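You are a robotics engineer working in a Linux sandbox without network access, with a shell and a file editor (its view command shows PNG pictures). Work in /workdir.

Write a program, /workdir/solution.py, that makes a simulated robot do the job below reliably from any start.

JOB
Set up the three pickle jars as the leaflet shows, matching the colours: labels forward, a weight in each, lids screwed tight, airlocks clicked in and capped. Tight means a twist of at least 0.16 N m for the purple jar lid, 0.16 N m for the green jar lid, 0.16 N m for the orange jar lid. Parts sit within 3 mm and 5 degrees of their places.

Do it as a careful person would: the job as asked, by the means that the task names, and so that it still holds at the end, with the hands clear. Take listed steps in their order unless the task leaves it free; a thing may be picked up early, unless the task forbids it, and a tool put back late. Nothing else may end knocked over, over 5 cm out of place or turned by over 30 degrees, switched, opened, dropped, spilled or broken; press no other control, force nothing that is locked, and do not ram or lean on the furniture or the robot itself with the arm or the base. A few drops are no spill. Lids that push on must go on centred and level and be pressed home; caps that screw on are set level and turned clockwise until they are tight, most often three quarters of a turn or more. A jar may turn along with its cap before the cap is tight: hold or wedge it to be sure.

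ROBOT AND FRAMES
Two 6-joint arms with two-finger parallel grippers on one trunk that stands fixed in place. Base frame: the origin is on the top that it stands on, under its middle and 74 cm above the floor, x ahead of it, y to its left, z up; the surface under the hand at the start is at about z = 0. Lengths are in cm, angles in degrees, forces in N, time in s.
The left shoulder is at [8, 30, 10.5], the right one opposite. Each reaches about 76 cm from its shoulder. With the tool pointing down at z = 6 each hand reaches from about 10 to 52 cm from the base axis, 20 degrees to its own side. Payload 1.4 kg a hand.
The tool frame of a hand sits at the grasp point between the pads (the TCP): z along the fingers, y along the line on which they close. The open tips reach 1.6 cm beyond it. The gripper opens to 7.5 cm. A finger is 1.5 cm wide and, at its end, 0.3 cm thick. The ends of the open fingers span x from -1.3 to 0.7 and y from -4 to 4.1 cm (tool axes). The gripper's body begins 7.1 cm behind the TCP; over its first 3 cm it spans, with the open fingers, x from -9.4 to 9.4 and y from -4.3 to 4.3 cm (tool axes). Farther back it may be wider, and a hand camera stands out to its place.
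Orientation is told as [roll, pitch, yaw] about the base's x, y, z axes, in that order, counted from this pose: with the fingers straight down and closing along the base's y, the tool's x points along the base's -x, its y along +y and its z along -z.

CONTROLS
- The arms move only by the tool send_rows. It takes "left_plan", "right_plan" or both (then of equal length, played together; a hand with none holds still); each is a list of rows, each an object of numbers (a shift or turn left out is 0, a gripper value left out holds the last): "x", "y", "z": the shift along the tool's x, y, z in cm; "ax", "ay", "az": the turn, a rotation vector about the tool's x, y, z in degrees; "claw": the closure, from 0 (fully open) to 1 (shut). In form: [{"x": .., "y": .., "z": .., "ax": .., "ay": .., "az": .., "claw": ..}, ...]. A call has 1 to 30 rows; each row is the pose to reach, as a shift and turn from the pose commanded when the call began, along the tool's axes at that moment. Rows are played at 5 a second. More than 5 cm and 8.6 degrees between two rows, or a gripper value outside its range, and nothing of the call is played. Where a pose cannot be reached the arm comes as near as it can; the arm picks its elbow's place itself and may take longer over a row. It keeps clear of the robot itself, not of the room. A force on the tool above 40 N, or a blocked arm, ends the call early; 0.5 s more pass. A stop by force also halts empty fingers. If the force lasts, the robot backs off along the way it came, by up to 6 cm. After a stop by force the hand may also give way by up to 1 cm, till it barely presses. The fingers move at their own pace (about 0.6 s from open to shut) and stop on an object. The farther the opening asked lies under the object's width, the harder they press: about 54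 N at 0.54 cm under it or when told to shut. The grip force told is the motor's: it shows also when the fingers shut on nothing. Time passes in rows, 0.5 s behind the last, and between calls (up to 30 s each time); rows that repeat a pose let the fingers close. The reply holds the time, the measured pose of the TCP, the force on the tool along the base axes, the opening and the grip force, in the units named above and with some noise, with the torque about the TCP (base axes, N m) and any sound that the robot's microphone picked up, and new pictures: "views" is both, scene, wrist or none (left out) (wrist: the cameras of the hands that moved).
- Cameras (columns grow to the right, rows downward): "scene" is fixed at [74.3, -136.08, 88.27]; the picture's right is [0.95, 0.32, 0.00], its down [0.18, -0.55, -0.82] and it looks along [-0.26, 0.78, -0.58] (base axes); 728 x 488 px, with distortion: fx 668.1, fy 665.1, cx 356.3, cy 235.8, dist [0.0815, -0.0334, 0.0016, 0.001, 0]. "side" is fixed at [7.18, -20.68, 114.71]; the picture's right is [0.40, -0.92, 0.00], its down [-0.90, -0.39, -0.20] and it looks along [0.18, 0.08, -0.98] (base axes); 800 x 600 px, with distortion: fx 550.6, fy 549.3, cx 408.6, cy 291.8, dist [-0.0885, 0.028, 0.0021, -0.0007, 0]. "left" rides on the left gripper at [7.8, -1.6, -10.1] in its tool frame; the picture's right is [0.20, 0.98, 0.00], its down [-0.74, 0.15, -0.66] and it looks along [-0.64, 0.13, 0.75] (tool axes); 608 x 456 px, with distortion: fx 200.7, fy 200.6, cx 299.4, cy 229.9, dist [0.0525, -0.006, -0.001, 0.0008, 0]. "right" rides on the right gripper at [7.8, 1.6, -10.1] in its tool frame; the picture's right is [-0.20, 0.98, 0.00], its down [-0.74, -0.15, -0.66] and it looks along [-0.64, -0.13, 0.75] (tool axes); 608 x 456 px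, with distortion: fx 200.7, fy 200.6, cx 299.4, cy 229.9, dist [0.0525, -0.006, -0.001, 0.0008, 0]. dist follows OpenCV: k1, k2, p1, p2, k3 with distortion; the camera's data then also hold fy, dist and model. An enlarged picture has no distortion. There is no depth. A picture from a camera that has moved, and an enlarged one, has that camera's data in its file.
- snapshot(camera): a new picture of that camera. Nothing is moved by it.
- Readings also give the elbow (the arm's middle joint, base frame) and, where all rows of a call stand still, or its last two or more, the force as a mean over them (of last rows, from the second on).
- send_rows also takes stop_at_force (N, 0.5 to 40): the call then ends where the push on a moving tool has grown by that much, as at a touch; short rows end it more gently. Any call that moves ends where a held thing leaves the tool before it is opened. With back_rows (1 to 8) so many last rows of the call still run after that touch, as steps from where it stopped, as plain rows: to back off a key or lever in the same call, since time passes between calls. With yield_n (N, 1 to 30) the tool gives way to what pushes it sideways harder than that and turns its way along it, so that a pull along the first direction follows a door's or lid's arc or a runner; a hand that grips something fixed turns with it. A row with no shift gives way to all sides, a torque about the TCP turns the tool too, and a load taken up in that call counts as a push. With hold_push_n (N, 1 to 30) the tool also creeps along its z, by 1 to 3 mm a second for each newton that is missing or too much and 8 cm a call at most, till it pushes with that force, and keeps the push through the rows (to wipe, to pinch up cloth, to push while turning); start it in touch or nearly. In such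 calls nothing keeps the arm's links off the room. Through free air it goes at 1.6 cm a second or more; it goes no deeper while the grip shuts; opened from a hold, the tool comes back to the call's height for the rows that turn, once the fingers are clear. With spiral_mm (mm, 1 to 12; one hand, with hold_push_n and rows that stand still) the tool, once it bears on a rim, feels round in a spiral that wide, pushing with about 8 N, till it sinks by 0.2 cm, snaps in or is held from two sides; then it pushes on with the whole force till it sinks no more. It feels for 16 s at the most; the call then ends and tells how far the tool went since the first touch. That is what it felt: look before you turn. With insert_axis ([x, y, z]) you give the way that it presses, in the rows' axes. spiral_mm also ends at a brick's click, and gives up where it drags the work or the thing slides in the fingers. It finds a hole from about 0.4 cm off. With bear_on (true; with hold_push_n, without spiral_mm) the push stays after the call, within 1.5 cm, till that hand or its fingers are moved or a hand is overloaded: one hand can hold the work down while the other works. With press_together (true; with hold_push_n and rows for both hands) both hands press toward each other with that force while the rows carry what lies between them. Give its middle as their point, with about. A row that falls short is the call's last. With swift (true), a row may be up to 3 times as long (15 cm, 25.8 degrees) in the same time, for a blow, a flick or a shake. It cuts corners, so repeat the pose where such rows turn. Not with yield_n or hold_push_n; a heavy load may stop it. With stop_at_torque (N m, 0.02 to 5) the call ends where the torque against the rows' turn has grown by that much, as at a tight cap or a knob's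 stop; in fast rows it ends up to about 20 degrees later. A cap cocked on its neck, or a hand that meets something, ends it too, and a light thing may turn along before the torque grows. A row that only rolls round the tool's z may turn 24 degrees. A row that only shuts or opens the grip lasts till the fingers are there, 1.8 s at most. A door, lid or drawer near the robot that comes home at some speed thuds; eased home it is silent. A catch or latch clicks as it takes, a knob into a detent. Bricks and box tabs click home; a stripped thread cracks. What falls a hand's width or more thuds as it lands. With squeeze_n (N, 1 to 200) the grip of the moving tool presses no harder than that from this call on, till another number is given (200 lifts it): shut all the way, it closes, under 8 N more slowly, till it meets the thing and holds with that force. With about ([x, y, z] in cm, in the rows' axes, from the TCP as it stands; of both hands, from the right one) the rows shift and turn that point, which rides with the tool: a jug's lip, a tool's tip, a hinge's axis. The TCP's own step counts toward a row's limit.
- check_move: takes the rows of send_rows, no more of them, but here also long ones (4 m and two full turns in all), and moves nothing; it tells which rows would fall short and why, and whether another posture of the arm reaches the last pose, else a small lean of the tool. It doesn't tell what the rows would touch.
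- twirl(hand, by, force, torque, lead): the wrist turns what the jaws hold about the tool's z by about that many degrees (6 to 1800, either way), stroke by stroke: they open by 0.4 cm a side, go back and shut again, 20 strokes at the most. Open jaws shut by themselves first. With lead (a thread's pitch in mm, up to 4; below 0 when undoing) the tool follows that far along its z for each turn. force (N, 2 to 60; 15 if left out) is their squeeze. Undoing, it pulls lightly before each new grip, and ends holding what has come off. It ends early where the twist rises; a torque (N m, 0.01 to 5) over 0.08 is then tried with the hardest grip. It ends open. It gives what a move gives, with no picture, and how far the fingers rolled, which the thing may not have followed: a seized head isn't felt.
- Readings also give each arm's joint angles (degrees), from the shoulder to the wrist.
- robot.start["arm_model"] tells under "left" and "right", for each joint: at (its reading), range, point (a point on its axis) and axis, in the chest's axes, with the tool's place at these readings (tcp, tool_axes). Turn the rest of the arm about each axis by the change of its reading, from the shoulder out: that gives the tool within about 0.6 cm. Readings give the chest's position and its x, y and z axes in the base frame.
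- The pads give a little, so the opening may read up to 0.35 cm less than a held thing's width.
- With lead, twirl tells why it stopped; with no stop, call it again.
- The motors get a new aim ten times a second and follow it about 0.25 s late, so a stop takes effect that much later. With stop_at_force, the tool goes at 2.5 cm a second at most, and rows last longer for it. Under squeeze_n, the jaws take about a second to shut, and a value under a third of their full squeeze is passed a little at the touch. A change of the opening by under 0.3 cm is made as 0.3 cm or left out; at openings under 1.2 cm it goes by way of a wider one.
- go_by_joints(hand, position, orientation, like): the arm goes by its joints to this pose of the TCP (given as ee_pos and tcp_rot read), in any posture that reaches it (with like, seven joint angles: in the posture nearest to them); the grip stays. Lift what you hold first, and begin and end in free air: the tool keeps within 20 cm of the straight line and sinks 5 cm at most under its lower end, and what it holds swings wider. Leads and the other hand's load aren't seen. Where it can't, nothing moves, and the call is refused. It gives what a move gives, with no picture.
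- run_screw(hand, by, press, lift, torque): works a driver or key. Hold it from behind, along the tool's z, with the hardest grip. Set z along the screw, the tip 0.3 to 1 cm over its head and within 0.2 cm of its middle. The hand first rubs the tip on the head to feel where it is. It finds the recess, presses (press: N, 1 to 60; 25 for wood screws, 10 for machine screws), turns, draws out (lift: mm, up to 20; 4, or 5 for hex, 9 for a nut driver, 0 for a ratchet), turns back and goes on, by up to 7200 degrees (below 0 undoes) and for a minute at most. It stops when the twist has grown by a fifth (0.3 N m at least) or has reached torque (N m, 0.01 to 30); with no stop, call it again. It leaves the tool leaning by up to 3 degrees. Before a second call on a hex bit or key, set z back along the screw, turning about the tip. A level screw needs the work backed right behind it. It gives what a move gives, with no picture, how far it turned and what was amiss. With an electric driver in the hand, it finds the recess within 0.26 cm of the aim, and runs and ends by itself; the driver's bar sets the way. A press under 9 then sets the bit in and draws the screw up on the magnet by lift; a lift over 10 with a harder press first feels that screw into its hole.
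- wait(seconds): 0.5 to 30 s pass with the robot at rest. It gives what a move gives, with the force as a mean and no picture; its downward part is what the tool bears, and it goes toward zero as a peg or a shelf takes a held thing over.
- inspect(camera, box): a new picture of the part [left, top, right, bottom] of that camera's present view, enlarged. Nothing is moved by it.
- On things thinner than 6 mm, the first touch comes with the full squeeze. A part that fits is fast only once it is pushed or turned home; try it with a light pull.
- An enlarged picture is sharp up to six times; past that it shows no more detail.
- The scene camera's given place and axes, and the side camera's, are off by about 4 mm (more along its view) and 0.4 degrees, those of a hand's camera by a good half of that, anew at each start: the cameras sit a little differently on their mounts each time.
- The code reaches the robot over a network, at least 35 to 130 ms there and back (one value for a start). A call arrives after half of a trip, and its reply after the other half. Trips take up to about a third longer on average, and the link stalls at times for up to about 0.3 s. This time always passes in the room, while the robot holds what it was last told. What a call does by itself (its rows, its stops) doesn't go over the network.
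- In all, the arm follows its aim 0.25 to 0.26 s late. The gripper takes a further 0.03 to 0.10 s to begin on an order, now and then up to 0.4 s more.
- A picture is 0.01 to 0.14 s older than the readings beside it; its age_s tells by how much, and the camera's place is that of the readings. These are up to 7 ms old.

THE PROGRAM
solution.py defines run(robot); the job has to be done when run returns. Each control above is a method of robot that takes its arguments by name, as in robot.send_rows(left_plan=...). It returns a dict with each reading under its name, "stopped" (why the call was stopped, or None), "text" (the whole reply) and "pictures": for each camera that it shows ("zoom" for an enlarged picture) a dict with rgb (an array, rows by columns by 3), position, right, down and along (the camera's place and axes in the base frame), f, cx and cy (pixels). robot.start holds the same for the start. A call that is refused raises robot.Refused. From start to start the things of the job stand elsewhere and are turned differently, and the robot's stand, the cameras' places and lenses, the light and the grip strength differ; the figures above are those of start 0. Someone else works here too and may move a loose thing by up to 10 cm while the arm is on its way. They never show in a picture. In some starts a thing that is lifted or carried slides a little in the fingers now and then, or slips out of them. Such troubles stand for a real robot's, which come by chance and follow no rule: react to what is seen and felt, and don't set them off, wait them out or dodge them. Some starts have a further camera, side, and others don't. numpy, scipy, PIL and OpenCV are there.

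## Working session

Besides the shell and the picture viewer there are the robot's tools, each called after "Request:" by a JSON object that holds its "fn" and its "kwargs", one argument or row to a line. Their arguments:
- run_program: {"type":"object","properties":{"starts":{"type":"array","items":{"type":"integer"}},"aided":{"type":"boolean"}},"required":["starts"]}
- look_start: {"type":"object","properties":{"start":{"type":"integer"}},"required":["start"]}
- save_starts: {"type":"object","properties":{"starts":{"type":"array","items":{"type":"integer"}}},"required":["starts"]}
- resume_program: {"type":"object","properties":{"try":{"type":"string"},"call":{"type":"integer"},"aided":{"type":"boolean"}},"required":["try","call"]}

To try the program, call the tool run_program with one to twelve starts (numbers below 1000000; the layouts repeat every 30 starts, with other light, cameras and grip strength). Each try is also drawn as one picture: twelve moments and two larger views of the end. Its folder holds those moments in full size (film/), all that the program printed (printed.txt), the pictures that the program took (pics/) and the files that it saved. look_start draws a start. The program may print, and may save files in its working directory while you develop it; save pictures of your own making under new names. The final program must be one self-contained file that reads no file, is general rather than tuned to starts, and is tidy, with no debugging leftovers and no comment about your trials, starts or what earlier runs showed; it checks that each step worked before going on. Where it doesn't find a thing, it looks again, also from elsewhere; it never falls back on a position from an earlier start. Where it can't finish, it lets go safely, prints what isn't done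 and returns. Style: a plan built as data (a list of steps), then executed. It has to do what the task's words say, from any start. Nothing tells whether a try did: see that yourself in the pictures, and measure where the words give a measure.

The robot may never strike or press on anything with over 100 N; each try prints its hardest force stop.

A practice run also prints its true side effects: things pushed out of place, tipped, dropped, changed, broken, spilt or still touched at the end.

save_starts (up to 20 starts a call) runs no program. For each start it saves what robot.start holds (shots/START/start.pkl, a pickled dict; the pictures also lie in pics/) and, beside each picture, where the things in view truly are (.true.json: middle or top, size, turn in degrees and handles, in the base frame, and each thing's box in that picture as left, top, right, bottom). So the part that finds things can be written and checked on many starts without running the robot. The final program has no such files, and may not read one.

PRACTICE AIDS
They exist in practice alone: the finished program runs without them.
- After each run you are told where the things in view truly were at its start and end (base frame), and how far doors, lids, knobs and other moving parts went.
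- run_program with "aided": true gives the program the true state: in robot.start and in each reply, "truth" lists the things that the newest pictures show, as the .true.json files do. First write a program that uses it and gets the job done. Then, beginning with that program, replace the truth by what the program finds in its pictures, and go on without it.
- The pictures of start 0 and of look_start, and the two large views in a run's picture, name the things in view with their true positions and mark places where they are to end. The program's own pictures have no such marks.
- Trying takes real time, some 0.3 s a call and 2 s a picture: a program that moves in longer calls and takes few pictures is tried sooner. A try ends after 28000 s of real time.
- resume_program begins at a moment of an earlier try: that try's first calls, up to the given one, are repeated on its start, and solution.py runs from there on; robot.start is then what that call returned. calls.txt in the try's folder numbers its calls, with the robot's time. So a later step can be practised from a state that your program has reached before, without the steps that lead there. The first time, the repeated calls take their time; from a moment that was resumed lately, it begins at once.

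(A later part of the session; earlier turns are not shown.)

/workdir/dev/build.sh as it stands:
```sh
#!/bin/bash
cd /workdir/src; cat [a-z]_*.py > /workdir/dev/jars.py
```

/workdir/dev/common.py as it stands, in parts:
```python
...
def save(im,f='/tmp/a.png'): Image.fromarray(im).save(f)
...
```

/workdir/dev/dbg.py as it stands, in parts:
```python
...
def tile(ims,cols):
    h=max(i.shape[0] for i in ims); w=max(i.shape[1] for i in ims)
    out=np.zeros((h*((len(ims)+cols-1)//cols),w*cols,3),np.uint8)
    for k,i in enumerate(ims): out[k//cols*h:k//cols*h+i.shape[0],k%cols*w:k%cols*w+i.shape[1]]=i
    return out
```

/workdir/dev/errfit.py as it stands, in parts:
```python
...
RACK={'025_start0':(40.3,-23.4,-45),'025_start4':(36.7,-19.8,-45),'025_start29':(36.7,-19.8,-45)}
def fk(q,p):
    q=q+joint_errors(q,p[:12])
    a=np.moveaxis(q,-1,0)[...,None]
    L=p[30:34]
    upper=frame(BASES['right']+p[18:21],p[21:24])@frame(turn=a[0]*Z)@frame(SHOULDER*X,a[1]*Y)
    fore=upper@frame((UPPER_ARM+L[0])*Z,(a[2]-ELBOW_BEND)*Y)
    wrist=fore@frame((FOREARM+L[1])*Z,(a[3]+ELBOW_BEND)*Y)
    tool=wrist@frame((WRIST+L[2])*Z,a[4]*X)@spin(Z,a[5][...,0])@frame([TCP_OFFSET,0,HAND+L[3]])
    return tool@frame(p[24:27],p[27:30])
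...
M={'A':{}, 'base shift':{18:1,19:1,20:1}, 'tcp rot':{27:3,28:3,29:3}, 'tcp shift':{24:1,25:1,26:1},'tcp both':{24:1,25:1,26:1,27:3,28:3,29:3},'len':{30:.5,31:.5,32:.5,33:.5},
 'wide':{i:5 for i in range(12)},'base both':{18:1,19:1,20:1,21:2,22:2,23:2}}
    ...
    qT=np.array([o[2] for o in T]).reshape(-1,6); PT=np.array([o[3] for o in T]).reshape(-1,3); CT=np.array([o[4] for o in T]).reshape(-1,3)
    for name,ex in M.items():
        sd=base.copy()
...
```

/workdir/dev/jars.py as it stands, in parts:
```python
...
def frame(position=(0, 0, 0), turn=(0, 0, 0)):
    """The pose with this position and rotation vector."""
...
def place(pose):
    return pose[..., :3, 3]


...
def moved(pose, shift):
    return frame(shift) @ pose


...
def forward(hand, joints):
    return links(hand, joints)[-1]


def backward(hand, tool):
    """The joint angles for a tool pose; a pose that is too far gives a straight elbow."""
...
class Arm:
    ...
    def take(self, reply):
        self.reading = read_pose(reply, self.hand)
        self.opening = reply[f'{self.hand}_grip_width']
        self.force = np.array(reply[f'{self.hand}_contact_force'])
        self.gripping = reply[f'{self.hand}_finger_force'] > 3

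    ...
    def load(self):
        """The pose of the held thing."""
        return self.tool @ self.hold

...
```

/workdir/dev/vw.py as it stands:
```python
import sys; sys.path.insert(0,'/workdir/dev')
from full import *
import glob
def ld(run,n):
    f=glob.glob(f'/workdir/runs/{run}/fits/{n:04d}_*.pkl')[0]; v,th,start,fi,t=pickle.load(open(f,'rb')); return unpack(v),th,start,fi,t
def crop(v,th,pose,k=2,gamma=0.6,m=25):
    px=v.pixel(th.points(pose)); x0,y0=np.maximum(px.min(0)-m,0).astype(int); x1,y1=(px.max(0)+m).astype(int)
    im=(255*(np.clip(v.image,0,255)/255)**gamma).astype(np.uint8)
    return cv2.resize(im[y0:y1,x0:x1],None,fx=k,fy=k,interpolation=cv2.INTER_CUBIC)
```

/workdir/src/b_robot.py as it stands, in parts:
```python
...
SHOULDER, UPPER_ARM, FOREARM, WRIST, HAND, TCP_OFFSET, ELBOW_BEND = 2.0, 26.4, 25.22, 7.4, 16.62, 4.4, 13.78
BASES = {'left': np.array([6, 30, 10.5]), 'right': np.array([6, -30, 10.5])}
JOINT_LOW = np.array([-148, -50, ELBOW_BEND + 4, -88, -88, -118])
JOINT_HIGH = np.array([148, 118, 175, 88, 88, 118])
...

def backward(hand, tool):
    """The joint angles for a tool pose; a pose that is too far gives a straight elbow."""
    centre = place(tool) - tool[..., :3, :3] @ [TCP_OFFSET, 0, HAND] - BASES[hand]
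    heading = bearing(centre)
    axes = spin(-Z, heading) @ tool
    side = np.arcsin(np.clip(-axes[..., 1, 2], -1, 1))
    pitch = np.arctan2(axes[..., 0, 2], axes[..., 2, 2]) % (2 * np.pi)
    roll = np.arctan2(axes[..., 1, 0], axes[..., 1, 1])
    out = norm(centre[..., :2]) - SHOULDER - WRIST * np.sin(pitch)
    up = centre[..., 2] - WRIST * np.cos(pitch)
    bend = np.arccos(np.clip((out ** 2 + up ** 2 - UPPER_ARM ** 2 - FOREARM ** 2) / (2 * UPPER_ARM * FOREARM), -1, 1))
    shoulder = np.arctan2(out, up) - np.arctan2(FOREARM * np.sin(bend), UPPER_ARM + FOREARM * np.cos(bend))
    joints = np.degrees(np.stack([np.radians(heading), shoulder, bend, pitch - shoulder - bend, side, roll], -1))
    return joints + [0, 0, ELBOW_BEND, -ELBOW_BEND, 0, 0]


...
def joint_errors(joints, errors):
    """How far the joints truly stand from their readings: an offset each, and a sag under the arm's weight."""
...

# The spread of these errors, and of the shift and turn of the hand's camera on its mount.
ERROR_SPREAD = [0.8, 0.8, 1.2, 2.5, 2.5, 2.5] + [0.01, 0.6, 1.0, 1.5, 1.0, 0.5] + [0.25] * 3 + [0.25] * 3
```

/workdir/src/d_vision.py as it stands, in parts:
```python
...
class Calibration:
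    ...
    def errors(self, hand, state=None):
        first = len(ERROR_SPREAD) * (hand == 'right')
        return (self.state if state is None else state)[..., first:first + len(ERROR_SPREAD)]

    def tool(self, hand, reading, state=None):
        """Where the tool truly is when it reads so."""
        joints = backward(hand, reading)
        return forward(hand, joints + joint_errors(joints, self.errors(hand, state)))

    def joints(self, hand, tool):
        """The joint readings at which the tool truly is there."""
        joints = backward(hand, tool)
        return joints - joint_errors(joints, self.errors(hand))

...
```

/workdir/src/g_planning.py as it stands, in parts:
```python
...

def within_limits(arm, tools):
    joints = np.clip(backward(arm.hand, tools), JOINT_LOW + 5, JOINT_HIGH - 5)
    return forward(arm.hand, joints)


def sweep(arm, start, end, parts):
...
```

```bash
cd /workdir/dev && python - <<'EOF'
import re
s=open('errfit.py').read()
s=s.replace("def fk(q,p):","def fk(q,p):\n    T=fk0(q,p)\n    if REF[0] is None: return T\n    p0=p.copy(); p0[18:21]=0\n    return moved(T,place(forward('right',REF[0]))-place(fk0(REF[0],p0)))\nREF=[None]\ndef fk0(q,p):")
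s=re.sub(r"M=\{.*?\}\}\n", "HOME=lambda x,y,z:backward('right',frame([x,y,z])@FINGERS_DOWN)\nM={'free':(None,{18:1,19:1,20:1}),'home':(HOME(40,-30,13),{18:.3,19:.3,20:.3}),'home0':(HOME(40,-30,13),{}),'homew':(HOME(40,-30,13),{18:.3,19:.3,20:.3,21:.7,22:.7,23:.7}),'homeL':(HOME(40,-30,13),{18:.3,19:.3,20:.3,30:.3,31:.3,32:.3,33:.3})}\n", s, flags=re.S)
s=s.replace("for name,ex in M.items():","for name,(ref,ex) in M.items():\n        REF[0]=ref")
open('errfit2.py','w').write(s)
EOF
OMP_NUM_THREADS=1 python errfit2.py; grep -h "right_ee_pos\|left_ee_pos" /workdir/runs/025_start*/calls.txt | head -3; python - <<'EOF'
import pickle
for i in (0,4,7,29,1,2,3,11,12):
    s=pickle.load(open(f'/workdir/shots/{i}/start.pkl','rb')); print(i,s['left_ee_pos'],s['right_ee_pos'],s['right_tcp_rot'])
EOF
```

```text
025_start0 16 75
 free       cost  156.1 rack [0.09 0.05 0.12 0.2  0.29 0.27] thing [0.04 0.08 0.05] off [ 0.1 -0.3  0.5 -1.6 -0.2  1.8] sag [ 0.3 -1.   0.5  0.5 -0.3] cam [-0.17  0.31 -0.45] ex [-0.46 -0.29 -0.01] rk [ 40.3 -23.3 135.3] tcp [-0.15 -0.1   0.14] [0.13 0.18 0.22]
 home       cost  156.1 rack [0.09 0.05 0.12 0.19 0.28 0.27] thing [0.04 0.08 0.05] off [ 0.1 -0.3  0.5 -1.6 -0.2  1.8] sag [ 0.3 -1.   0.5  0.6 -0.3] cam [-0.17  0.31 -0.43] ex [ 0.02 -0.   -0.14] rk [ 40.3 -23.3 135.3] tcp [-0.16 -0.1   0.16] [0.13 0.18 0.21]
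 home0      cost  156.7 rack [0.09 0.06 0.12 0.23 0.21 0.27] thing [0.04 0.08 0.05] off [ 0.1 -0.3  0.6 -1.7 -0.2  1.8] sag [ 0.3 -0.8  0.8  0.8 -0.3] cam [-0.16  0.31 -0.31] ex [] rk [ 40.2 -23.3 135.2] tcp [-0.21 -0.09  0.25] [0.13 0.19 0.19]
 homew      cost  152.4 rack [0.1  0.06 0.1  0.26 0.28 0.29] thing [0.04 0.08 0.05] off [ 0.1  0.5  0.5 -1.7 -0.3  1.9] sag [ 0.4 -0.8  0.7  0.9 -0.2] cam [-0.18  0.28 -0.35] ex [ 0.01  0.03 -0.05 -0.22 -0.67  0.05] rk [ 40.3 -23.3 135.1] tcp [-0.21 -0.08  0.21] [0.14 0.23 0.23]
 homeL      cost  154.0 rack [0.09 0.04 0.1  0.18 0.19 0.28] thing [0.04 0.09 0.06] off [ 0.1 -0.2  0.3 -1.5 -0.2  1.6] sag [ 0.3 -1.   0.3  0.7 -0.3] cam [-0.17  0.32 -0.2 ] ex [ 0.01 -0.03  0.08 -0.04 -0.05 -0.15 -0.17] rk [ 40.3 -23.3 135.4] tcp [-0.27 -0.08  0.32] [0.17 0.2  0.19]
025_start4 8 7
 free       cost   14.1 rack [0.03 0.04 0.04 0.12 0.15 0.16] thing [0.05 0.1  0.14] off [ 0.4 -0.3 -0.5 -3.6  0.5 -0.1] sag [ 0.3  0.   0.2  0.2 -0.1] cam [-0.15 -0.01 -0.37] ex [-1.95 -0.2  -0.23] rk [ 36.4 -20.  -44.7] tcp [-0.56  0.19  0.63] [0.19 0.41 0.45]
 home       cost   13.3 rack [0.03 0.04 0.04 0.12 0.14 0.16] thing [0.07 0.1  0.14] off [ 0.3 -0.2 -0.4 -3.7  0.5 -0.1] sag [ 0.3  0.   0.3  0.2 -0.1] cam [-0.14 -0.01 -0.34] ex [-0.25 -0.11 -0.08] rk [ 36.5 -20.  -44.7] tcp [-0.56  0.21  0.66] [0.2  0.42 0.44]
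 home0      cost   15.0 rack [0.02 0.07 0.03 0.15 0.12 0.16] thing [0.08 0.06 0.12] off [ 0.1 -0.2  0.1 -4.3  0.5 -0.1] sag [ 0.2  0.   0.6  0.2 -0.1] cam [-0.09 -0.02 -0.29] ex [] rk [ 36.7 -19.8 -44.9] tcp [-0.36  0.31  0.72] [0.29 0.46 0.41]
 homew      cost   12.7 rack [0.04 0.04 0.04 0.09 0.12 0.14] thing [0.07 0.09 0.13] off [ 0.1  0.2 -0.4 -3.7  0.5  0. ] sag [ 0.4 -0.   0.2  0.3 -0.1] cam [-0.15 -0.01 -0.3 ] ex [-0.29 -0.09 -0.04  0.06 -0.58  0.11] rk [ 36.4 -19.9 -44.9] tcp [-0.6   0.22  0.68] [0.2  0.44 0.44]
 homeL      cost   11.9 rack [0.05 0.05 0.04 0.12 0.13 0.17] thing [0.06 0.07 0.09] off [ 0.3 -0.1 -0.8 -3.5  0.5  0. ] sag [ 0.3 -0.   0.2 -0.  -0.1] cam [-0.16  0.   -0.19] ex [-0.11 -0.12  0.04 -0.27  0.03 -0.13 -0.2 ] rk [ 36.7 -19.9 -44.8] tcp [-0.48  0.21  0.77] [0.3  0.44 0.43]
025_start29 10 18
 free       cost   22.6 rack [0.06 0.04 0.04 0.25 0.15 0.12] thing [0.04 0.07 0.06] off [ 0.8  0.1 -0.  -2.   2.3 -1.9] sag [ 0.3 -0.   0.4 -0.2 -0. ] cam [ 0.41  0.04 -0.57] ex [-0.78  0.39 -0.04] rk [ 36.7 -19.9 -44.8] tcp [-0.01  0.26  0.06] [0.16 0.39 0.2 ]
 home       cost   22.4 rack [0.05 0.04 0.04 0.24 0.14 0.13] thing [0.04 0.07 0.05] off [ 0.8  0.1 -0.  -2.   2.3 -1.8] sag [ 0.3 -0.   0.5 -0.1 -0. ] cam [ 0.43  0.04 -0.5 ] ex [ 0.07  0.05 -0.12] rk [ 36.7 -19.9 -44.8] tcp [-0.02  0.26  0.13] [0.17 0.39 0.2 ]
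 home0      cost   23.3 rack [0.05 0.04 0.05 0.24 0.15 0.14] thing [0.05 0.08 0.05] off [ 0.7  0.  -0.3 -1.7  2.2 -1.9] sag [ 0.4  0.1  0.5  0.1 -0. ] cam [ 0.43  0.07 -0.38] ex [] rk [ 36.7 -19.9 -44.8] tcp [-0.09  0.22  0.23] [0.17 0.4  0.19]
 homew      cost   18.9 rack [0.05 0.03 0.04 0.15 0.07 0.15] thing [0.04 0.07 0.03] off [ 0.4  0.7  0.  -2.1  2.1 -1.6] sag [0.7 0.2 0.7 0.2 0. ] cam [ 0.4   0.02 -0.42] ex [ 0.05  0.07 -0.08 -0.36 -0.53  0.27] rk [ 36.7 -19.9 -45.1] tcp [-0.08  0.3   0.18] [0.17 0.42 0.17]
 homeL      cost   21.2 rack [0.06 0.04 0.03 0.28 0.17 0.12] thing [0.04 0.07 0.05] off [ 0.7  0.2 -0.3 -1.9  2.2 -1.9] sag [ 0.2 -0.2  0.3 -0.2 -0. ] cam [ 0.37  0.04 -0.3 ] ex [ 0.01  0.06  0.04 -0.07 -0.12 -0.05 -0.36] rk [ 36.7 -19.9 -44.7] tcp [-0.11  0.24  0.27] [0.2  0.45 0.19]
025_start7 22 12
 free       cost  135.4 rack [0.09 0.14 0.07 0.21 0.18 0.16] thing [0.03 0.1  0.07] off [ 0.2 -0.3  0.8 -0.1 -0.3 -3.7] sag [ 0.1  0.1  2.1 -0.2 -2. ] cam [-0.21  0.15  0.15] ex [ 0.41 -0.15 -0.11] rk [ 32.  -25.2 -88.8] tcp [ 0.12 -0.24 -0.39] [0.24 0.29 0.08]
 home       cost  135.9 rack [0.09 0.15 0.07 0.22 0.18 0.16] thing [0.02 0.09 0.06] off [ 0.3 -0.3  0.7  0.  -0.3 -3.6] sag [ 0.   0.1  2.1 -0.1 -2. ] cam [-0.2   0.15  0.2 ] ex [ 0.14 -0.2  -0.2 ] rk [ 32.1 -25.2 -88.8] tcp [ 0.12 -0.23 -0.34] [0.25 0.28 0.08]
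 home0      cost  141.1 rack [0.06 0.13 0.08 0.26 0.22 0.16] thing [0.07 0.1  0.06] off [ 0.2 -0.5  0.1  0.9 -0.2 -3.2] sag [-0.   0.1  2.   0.3 -2. ] cam [-0.17  0.08  0.28] ex [] rk [ 31.9 -25.1 -89.2] tcp [-0.   -0.09 -0.23] [0.25 0.28 0.11]
 homew      cost  134.9 rack [0.09 0.15 0.06 0.28 0.16 0.17] thing [0.02 0.1  0.06] off [ 0.2 -0.7  0.8 -0.1 -0.3 -3.7] sag [-0.   0.1  2.  -0.4 -2.4] cam [-0.18  0.15  0.15] ex [ 0.19 -0.2  -0.24 -0.18  0.5   0.16] rk [ 32.1 -25.2 -88.7] tcp [ 0.17 -0.24 -0.37] [0.24 0.31 0.08]
 homeL      cost  133.7 rack [0.09 0.14 0.07 0.26 0.16 0.16] thing [0.05 0.09 0.07] off [ 0.4 -0.1  0.6 -0.3 -0.3 -3.7] sag [-0.2  0.2  2.4  0.  -1.7] cam [-0.2   0.13  0.12] ex [ 0.01 -0.07 -0.29 -0.25 -0.39  0.11 -0.05] rk [ 32.1 -25.1 -88.7] tcp [ 0.15 -0.18 -0.41] [0.22 0.3  0.09]
0 [39.9, 29.74, 13.17] [17.98, -53.13, 13.08] [-0.4, 0.2, -0.3]
4 [39.95, 29.74, 13.15] [39.73, -29.75, 13.31] [0.2, 0.2, -0.3]
7 [39.94, 29.74, 11.6] [15.83, -53.93, 13.14] [-0.4, 0.3, -0.2]
29 [39.85, 29.79, 13.27] [15.86, -53.92, 13.13] [-0.4, 0.1, -0.4]
1 [30.71, 29.73, 13.12] [39.96, -29.72, 13.09] [0.3, -0.4, -0.2]
2 [39.99, 29.74, 11.27] [39.99, -29.72, 13.05] [0.4, -0.5, -0.3]
3 [39.84, 29.74, 13.3] [21.04, -51.51, 13.1] [-0.4, 0.3, -0.3]
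11 [39.86, 29.73, 13.16] [38.86, -21.92, 13.11] [0.4, -0.2, 0.2]
12 [39.86, 29.75, 13.3] [39.91, -29.78, 13.09] [0.3, -0.4, -0.2]
```

```bash
cd /workdir
python - <<'EOF'
import re
def sub(f,a,b):
    s=open(f).read(); assert s.count(a)==1,(f,a,s.count(a)); open(f,'w').write(s.replace(a,b))
f='src/b_robot.py'
sub(f,"JOINT_LOW = np.array([-148, -50, ELBOW_BEND + 4, -88, -88, -118])","JOINT_LOW = np.array([-148, -50, ELBOW_BEND + 26, -88, -88, -118])  # a straighter elbow makes the arm sway")
sub(f,'''def backward(hand, tool):
    """The joint angles for a tool pose; a pose that is too far gives a straight elbow."""''','''def backward(hand, tool, straightest=ELBOW_BEND):
    """The joint angles for a tool pose; a pose that is too far is drawn in toward the shoulder."""''')
sub(f,"""    bend = np.arccos(np.clip((out ** 2 + up ** 2 - UPPER_ARM ** 2 - FOREARM ** 2) / (2 * UPPER_ARM * FOREARM), -1, 1))
""","""    stretch = (out ** 2 + up ** 2 - UPPER_ARM ** 2 - FOREARM ** 2) / (2 * UPPER_ARM * FOREARM)
    bend = np.arccos(np.clip(stretch, -1, math.cos(math.radians(straightest - ELBOW_BEND))))
""")
sub(f,'''# The spread of these errors''','''def trim(hand, errors):
    """The shift that makes up for these errors in the working posture, where the TCP is truly where it reads."""
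    posture = np.array([0, 25, 72.5, 82.5, 0, 0])
    return place(forward(hand, posture)) - place(forward(hand, posture + joint_errors(posture, errors)))


# The spread of these errors''')
sub(f,"ERROR_SPREAD = [0.8, 0.8, 1.2, 2.5, 2.5, 2.5] + [0.01, 0.6, 1.0, 1.5, 1.0, 0.5] + [0.25] * 3 + [0.25] * 3","ERROR_SPREAD = [0.7, 0.7, 0.9, 2.8, 2.8, 2.8] + [0.01, 0.5, 0.8, 1.2, 0.8, 0.6] + [0.28] * 3 + [0.25] * 3")
f='src/d_vision.py'
sub(f,'''        joints = backward(hand, reading)
        return forward(hand, joints + joint_errors(joints, self.errors(hand, state)))''','''        joints, errors = backward(hand, reading), self.errors(hand, state)
        return moved(forward(hand, joints + joint_errors(joints, errors)), trim(hand, errors))''')
sub(f,'''        joints = backward(hand, tool)
        return joints - joint_errors''','''        joints = backward(hand, moved(tool, -trim(hand, self.errors(hand))))
        return joints - joint_errors''')
f='src/g_planning.py'
sub(f,'''def within_limits(arm, tools):
    joints = np.clip(backward(arm.hand, tools), JOINT_LOW + 5, JOINT_HIGH - 5)
    return forward(arm.hand, joints)''','''def within_limits(arm, tools):
    """The poses, or those near them that the arm can take."""
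    shift = arm.calibration.shift(arm.hand)
    joints = np.clip(backward(arm.hand, moved(tools, -shift), JOINT_LOW[2] + 3), JOINT_LOW + 3, JOINT_HIGH - 3)
    return moved(forward(arm.hand, joints), shift)''')
EOF
ls runs/025_start29/fits | grep -i "jar.*jpg" | tr '\n' ' '; echo; ls runs/025_start0/fits | grep -i "jar.*jpg" | tr '\n' ' '; echo; ls runs/025_start7/fits | grep -i "jar.*jpg" | tr '\n' ' '
```

```text
0032_identify_jar.jpg 0033_identify_jar.jpg 0034_identify_jar.jpg 0035_identify_jar.jpg 0037_identify_jar.jpg 0039_identify_jar.jpg 0041_identify_jar.jpg 0043_identify_jar.jpg 0045_identify_jar.jpg 0050_identify_jar.jpg 0069_identify_jar.jpg 0070_identify_jar.jpg 0072_identify_jar.jpg 0073_identify_jar.jpg 0074_identify_jar.jpg 0081_identify_jar.jpg 0082_identify_jar.jpg 0084_identify_jar.jpg 0085_identify_jar.jpg 0088_measure_jar.jpg 0089_measure_jar.jpg 0092_measure_jar.jpg 0095_measure_jar.jpg 0099_measure_jar.jpg 0102_measure_jar.jpg 0104_measure_jar.jpg 0110_measure_held_jar.jpg 0113_measure_held_jar.jpg 0118_measure_jar.jpg 0123_measure_jar.jpg 0125_measure_jar.jpg 0132_measure_held_jar.jpg 0135_measure_held_jar.jpg 0140_measure_held_jar.jpg 0146_measure_held_jar.jpg 0153_measure_jar.jpg 0154_measure_jar.jpg 0155_measure_jar.jpg 0157_measure_jar.jpg 0159_measure_jar.jpg 0161_measure_jar.jpg 0164_measure_jar.jpg 0165_measure_jar.jpg 0168_measure_jar.jpg 0171_measure_jar.jpg 0173_measure_jar.jpg 0176_measure_jar.jpg 0177_measure_jar.jpg 0182_measure_held_jar.jpg 0185_measure_held_jar.jpg 0189_measure_held_jar.jpg 0194_measure_held_jar.jpg 0200_measure_jar.jpg 0201_measure_jar.jpg 0202_measure_jar.jpg 0204_measure_jar.jpg 0207_measure_jar.jpg 0208_measure_jar.jpg 0210_measure_jar.jpg 0214_measure_jar.jpg 0216_measure_jar.jpg 0217_measure_jar.jpg 0219_measure_jar.jpg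 0222_measure_jar.jpg 0230_measure_held_jar.jpg 0232_measure_held_jar.jpg 0236_measure_held_jar.jpg 0242_measure_held_jar.jpg 0252_measure_jar.jpg 0253_measure_jar.jpg 0254_measure_jar.jpg 0256_measure_jar.jpg 0258_measure_jar.jpg 0266_measure_jar.jpg 0271_identify_jar.jpg 0276_identify_jar.jpg 0282_identify_jar.jpg 0310_identify_jar.jpg 0325_identify_jar.jpg 0326_identify_jar.jpg 0329_identify_jar.jpg 0330_identify_jar.jpg 0333_identify_jar.jpg 0336_identify_jar.jpg 0337_identify_jar.jpg 0427_identify_jar.jpg 0432_identify_jar.jpg 0445_identify_jar.jpg 0469_identify_jar.jpg 0475_identify_jar.jpg 0485_identify_jar.jpg 0486_identify_jar.jpg 0491_identify_jar.jpg 0492_identify_jar.jpg 0495_identify_jar.jpg 0496_identify_jar.jpg 0497_identify_jar.jpg 0511_identify_jar.jpg 0522_identify_jar.jpg 0534_identify_jar.jpg 0547_identify_jar.jpg 0573_identify_jar.jpg 0579_identify_jar.jpg 0590_identify_jar.jpg 0591_identify_jar.jpg 0595_identify_jar.jpg 0598_identify_jar.jpg 0599_identify_jar.jpg 0602_identify_jar.jpg 0603_identify_jar.jpg 0604_identify_jar.jpg 0621_identify_jar.jpg 0633_identify_jar.jpg 0640_identify_jar.jpg 0644_identify_jar.jpg 0656_identify_jar.jpg 0683_identify_jar.jpg 0686_identify_jar.jpg 0700_identify_jar.jpg 0701_identify_jar.jpg 0705_identify_jar.jpg 0708_identify_jar.jpg 0709_identify_jar.jpg 0712_identify_jar.jpg 0713_identify_jar.jpg 0714_identify_jar.jpg 0731_identify_jar.jpg 0741_identify_jar.jpg 0751_identify_jar.jpg 0763_identify_jar.jpg 0790_identify_jar.jpg 0794_identify_jar.jpg 0808_identify_jar.jpg 0809_identify_jar.jpg 0814_identify_jar.jpg 0815_identify_jar.jpg 0818_identify_jar.jpg 0819_identify_jar.jpg 0836_identify_jar.jpg 0846_identify_jar.jpg 0857_identify_jar.jpg 0870_identify_jar.jpg 0897_identify_jar.jpg 0912_identify_jar.jpg 0913_identify_jar.jpg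 0918_identify_jar.jpg 0919_identify_jar.jpg 0922_identify_jar.jpg 0923_identify_jar.jpg 0939_identify_jar.jpg 0950_identify_jar.jpg 0963_identify_jar.jpg 
0032_identify_jar.jpg 0033_identify_jar.jpg 0034_identify_jar.jpg 0036_identify_jar.jpg 0038_identify_jar.jpg 0039_identify_jar.jpg 0041_identify_jar.jpg 0043_identify_jar.jpg 0045_identify_jar.jpg 0241_identify_jar.jpg 0242_identify_jar.jpg 0243_identify_jar.jpg 0248_identify_jar.jpg 0496_measure_jar.jpg 0497_measure_jar.jpg 0499_measure_jar.jpg 0503_measure_jar.jpg 0506_measure_jar.jpg 0510_measure_jar.jpg 0512_measure_jar.jpg 0517_measure_held_jar.jpg 0519_measure_held_jar.jpg 0522_measure_held_jar.jpg 0531_measure_held_jar.jpg 0541_measure_jar.jpg 0542_measure_jar.jpg 0543_measure_jar.jpg 0546_measure_jar.jpg 0549_measure_jar.jpg 0551_measure_jar.jpg 0554_measure_jar.jpg 0560_measure_jar.jpg 0561_measure_jar.jpg 0564_measure_jar.jpg 0567_measure_jar.jpg 0573_measure_held_jar.jpg 0576_measure_held_jar.jpg 0580_measure_held_jar.jpg 0583_measure_held_jar.jpg 0588_measure_jar.jpg 0589_measure_jar.jpg 0590_measure_jar.jpg 0592_measure_jar.jpg 0595_measure_jar.jpg 0598_measure_jar.jpg 0599_measure_jar.jpg 0602_measure_jar.jpg 0605_measure_jar.jpg 0607_measure_jar.jpg 0610_measure_jar.jpg 0613_measure_jar.jpg 0619_measure_held_jar.jpg 0622_measure_held_jar.jpg 0625_measure_held_jar.jpg 0628_measure_held_jar.jpg 0635_measure_jar.jpg 0636_measure_jar.jpg 0637_measure_jar.jpg 0639_measure_jar.jpg 0641_measure_jar.jpg 0644_measure_jar.jpg 0647_measure_jar.jpg 0653_measure_jar.jpg 0654_measure_jar.jpg 0656_measure_jar.jpg 0659_measure_jar.jpg 0662_measure_jar.jpg 0665_measure_jar.jpg 0667_measure_jar.jpg 0672_measure_held_jar.jpg 0674_measure_held_jar.jpg 0678_measure_held_jar.jpg 0683_measure_held_jar.jpg 0698_measure_held_jar.jpg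 0700_measure_held_jar.jpg 0705_measure_jar.jpg 0710_measure_jar.jpg 0711_measure_jar.jpg 0716_measure_held_jar.jpg 0719_measure_held_jar.jpg 0725_measure_held_jar.jpg 0731_measure_held_jar.jpg 0740_measure_jar.jpg 0745_measure_jar.jpg 0746_measure_jar.jpg 0748_measure_jar.jpg 0750_measure_jar.jpg 0752_measure_jar.jpg 0755_measure_jar.jpg 0758_measure_jar.jpg 0759_measure_jar.jpg 0761_measure_jar.jpg 0763_measure_jar.jpg 0765_measure_jar.jpg 0768_measure_jar.jpg 0771_measure_jar.jpg 0772_measure_jar.jpg 0774_measure_jar.jpg 0776_measure_jar.jpg 0779_measure_jar.jpg 0786_identify_jar.jpg 0792_identify_jar.jpg 0798_identify_jar.jpg 0800_identify_jar.jpg 0804_identify_jar.jpg 0806_identify_jar.jpg 0807_identify_jar.jpg 0811_identify_jar.jpg 0813_identify_jar.jpg 0814_identify_jar.jpg 0818_identify_jar.jpg 0820_identify_jar.jpg 0821_identify_jar.jpg 0825_identify_jar.jpg 0827_identify_jar.jpg 0828_identify_jar.jpg 0835_identify_jar.jpg 0850_identify_jar.jpg 0851_identify_jar.jpg 0858_identify_jar.jpg 0922_identify_jar.jpg 0927_identify_jar.jpg 0929_identify_jar.jpg 0931_identify_jar.jpg 0932_identify_jar.jpg 0936_identify_jar.jpg 0938_identify_jar.jpg 0943_identify_jar.jpg 0945_identify_jar.jpg 0947_identify_jar.jpg 0952_identify_jar.jpg 0954_identify_jar.jpg 0955_identify_jar.jpg 0957_identify_jar.jpg 0958_identify_jar.jpg 0963_identify_jar.jpg 0966_identify_jar.jpg 0967_identify_jar.jpg 0972_identify_jar.jpg 0975_identify_jar.jpg 0976_identify_jar.jpg 0984_identify_jar.jpg 0999_identify_jar.jpg 1000_identify_jar.jpg 1012_identify_jar.jpg 1042_identify_jar.jpg 1054_identify_jar.jpg 1059_identify_jar.jpg 1061_identify_jar.jpg 1063_identify_jar.jpg 1064_identify_jar.jpg 1069_identify_jar.jpg 1071_identify_jar.jpg 1076_identify_jar.jpg 1078_identify_jar.jpg 1080_identify_jar.jpg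 1085_identify_jar.jpg 1087_identify_jar.jpg 1089_identify_jar.jpg 1094_identify_jar.jpg 1097_identify_jar.jpg 1098_identify_jar.jpg 1103_identify_jar.jpg 1106_identify_jar.jpg 1107_identify_jar.jpg 1116_identify_jar.jpg 1130_identify_jar.jpg 1131_identify_jar.jpg 1139_identify_jar.jpg 1140_identify_jar.jpg 1143_identify_jar.jpg 1184_identify_jar.jpg 1185_identify_jar.jpg 1190_identify_jar.jpg 1192_identify_jar.jpg 1193_identify_jar.jpg 1195_identify_jar.jpg 1196_identify_jar.jpg 1200_identify_jar.jpg 1202_identify_jar.jpg 1203_identify_jar.jpg 1207_identify_jar.jpg 1209_identify_jar.jpg 1211_identify_jar.jpg 1212_identify_jar.jpg 1214_identify_jar.jpg 1218_identify_jar.jpg 1220_identify_jar.jpg 1222_identify_jar.jpg 1227_identify_jar.jpg 1229_identify_jar.jpg 1231_identify_jar.jpg 1232_identify_jar.jpg 1237_identify_jar.jpg 1240_identify_jar.jpg 1241_identify_jar.jpg 1249_identify_jar.jpg 1263_identify_jar.jpg 1264_identify_jar.jpg 1273_identify_jar.jpg 1316_identify_jar.jpg 
0061_identify_jar.jpg 0062_identify_jar.jpg 0064_identify_jar.jpg 0066_identify_jar.jpg 0068_identify_jar.jpg 0070_identify_jar.jpg 0072_identify_jar.jpg 0074_identify_jar.jpg 0076_identify_jar.jpg 0089_identify_jar.jpg 0431_measure_jar.jpg 0432_measure_jar.jpg 0435_measure_jar.jpg 0439_measure_jar.jpg 0442_measure_jar.jpg 0445_measure_jar.jpg 0447_measure_jar.jpg 0449_measure_jar.jpg 0455_measure_held_jar.jpg 0458_measure_held_jar.jpg 0461_measure_held_jar.jpg 0465_measure_held_jar.jpg 0471_measure_jar.jpg 0472_measure_jar.jpg 0473_measure_jar.jpg 0475_measure_jar.jpg 0477_measure_jar.jpg 0479_measure_jar.jpg 0485_measure_jar.jpg 0486_measure_jar.jpg 0488_measure_jar.jpg 0491_measure_jar.jpg 0493_measure_jar.jpg 0499_measure_held_jar.jpg 0502_measure_held_jar.jpg 0506_measure_held_jar.jpg 0514_measure_held_jar.jpg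 0523_measure_jar.jpg 0528_measure_jar.jpg 0529_measure_jar.jpg 0531_measure_jar.jpg 0534_measure_jar.jpg 0575_identify_jar.jpg 0578_identify_jar.jpg 0599_identify_jar.jpg 0630_identify_jar.jpg 0631_identify_jar.jpg 0637_identify_jar.jpg 0646_identify_jar.jpg 0649_identify_jar.jpg 0650_identify_jar.jpg 0651_identify_jar.jpg 0652_identify_jar.jpg 0655_identify_jar.jpg 0656_identify_jar.jpg 0657_identify_jar.jpg 0661_identify_jar.jpg 0679_identify_jar.jpg 0680_identify_jar.jpg 0691_identify_jar.jpg 0692_identify_jar.jpg 0707_identify_jar.jpg 0710_identify_jar.jpg 0711_identify_jar.jpg 0725_identify_jar.jpg 0732_identify_jar.jpg 0741_identify_jar.jpg 0746_identify_jar.jpg 0755_identify_jar.jpg 0758_identify_jar.jpg 0759_identify_jar.jpg 0760_identify_jar.jpg 0763_identify_jar.jpg 0764_identify_jar.jpg 0765_identify_jar.jpg 0768_identify_jar.jpg 
```

```bash
cd /workdir && python - <<'EOF'
def sub(f,a,b):
    s=open(f).read(); assert s.count(a)==1,(f,a,s.count(a)); open(f,'w').write(s.replace(a,b))
f='src/d_vision.py'
sub(f,'''    def tool(self, hand, reading, state=None):''','''    def shift(self, hand, state=None):
        """What makes up for the errors in the working posture, where the TCP truly is where it reads."""
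        posture = np.array([0, 25, 72.5, 82.5, 0, 0])
        return place(forward(hand, posture) - forward(hand, posture + joint_errors(posture, self.errors(hand, state))))

    def tool(self, hand, reading, state=None):''')
sub(f,'''        joints, errors = backward(hand, reading), self.errors(hand, state)
        return moved(forward(hand, joints + joint_errors(joints, errors)), trim(hand, errors))''','''        joints = backward(hand, reading)
        return moved(forward(hand, joints + joint_errors(joints, self.errors(hand, state))), self.shift(hand, state))''')
sub(f,"-trim(hand, self.errors(hand))","-self.shift(hand)")
f='src/b_robot.py'
s=open(f).read(); a=s.index('def trim('); b=s.index('# The spread of these errors'); open(f,'w').write(s[:a]+s[b:])
EOF
cat > dev/sub.py <<'EOF'
def sub(f,a,b):
    f='/workdir/src/'+f if '/' not in f else f
    s=open(f).read(); assert s.count(a)==1,(f,a,s.count(a)); open(f,'w').write(s.replace(a,b))
EOF
dev/build.sh; cd dev; python - <<'EOF'
from vw import *
ims=[]
for r,n in [('025_start29',110),('025_start29',135),('025_start29',182),('025_start29',230),('025_start29',242),('025_start0',519),('025_start0',576),('025_start0',622),('025_start0',678),('025_start0',725),('025_start7',458),('025_start7',506)]:
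    v,th,s,f,t=ld(r,n); im=np.clip(v.image,0,255).astype(np.uint8); im=cv2.resize(im,(456,342),interpolation=cv2.INTER_AREA); cv2.putText(im,f'{r[4:]} {n} q{f.quality:.2f}',(5,18),0,0.6,(255,0,0),2); ims.append(im)
Image.fromarray(dbg.tile(ims,4)).save('/tmp/m.png')
EOF
```

```text
(no output)
```

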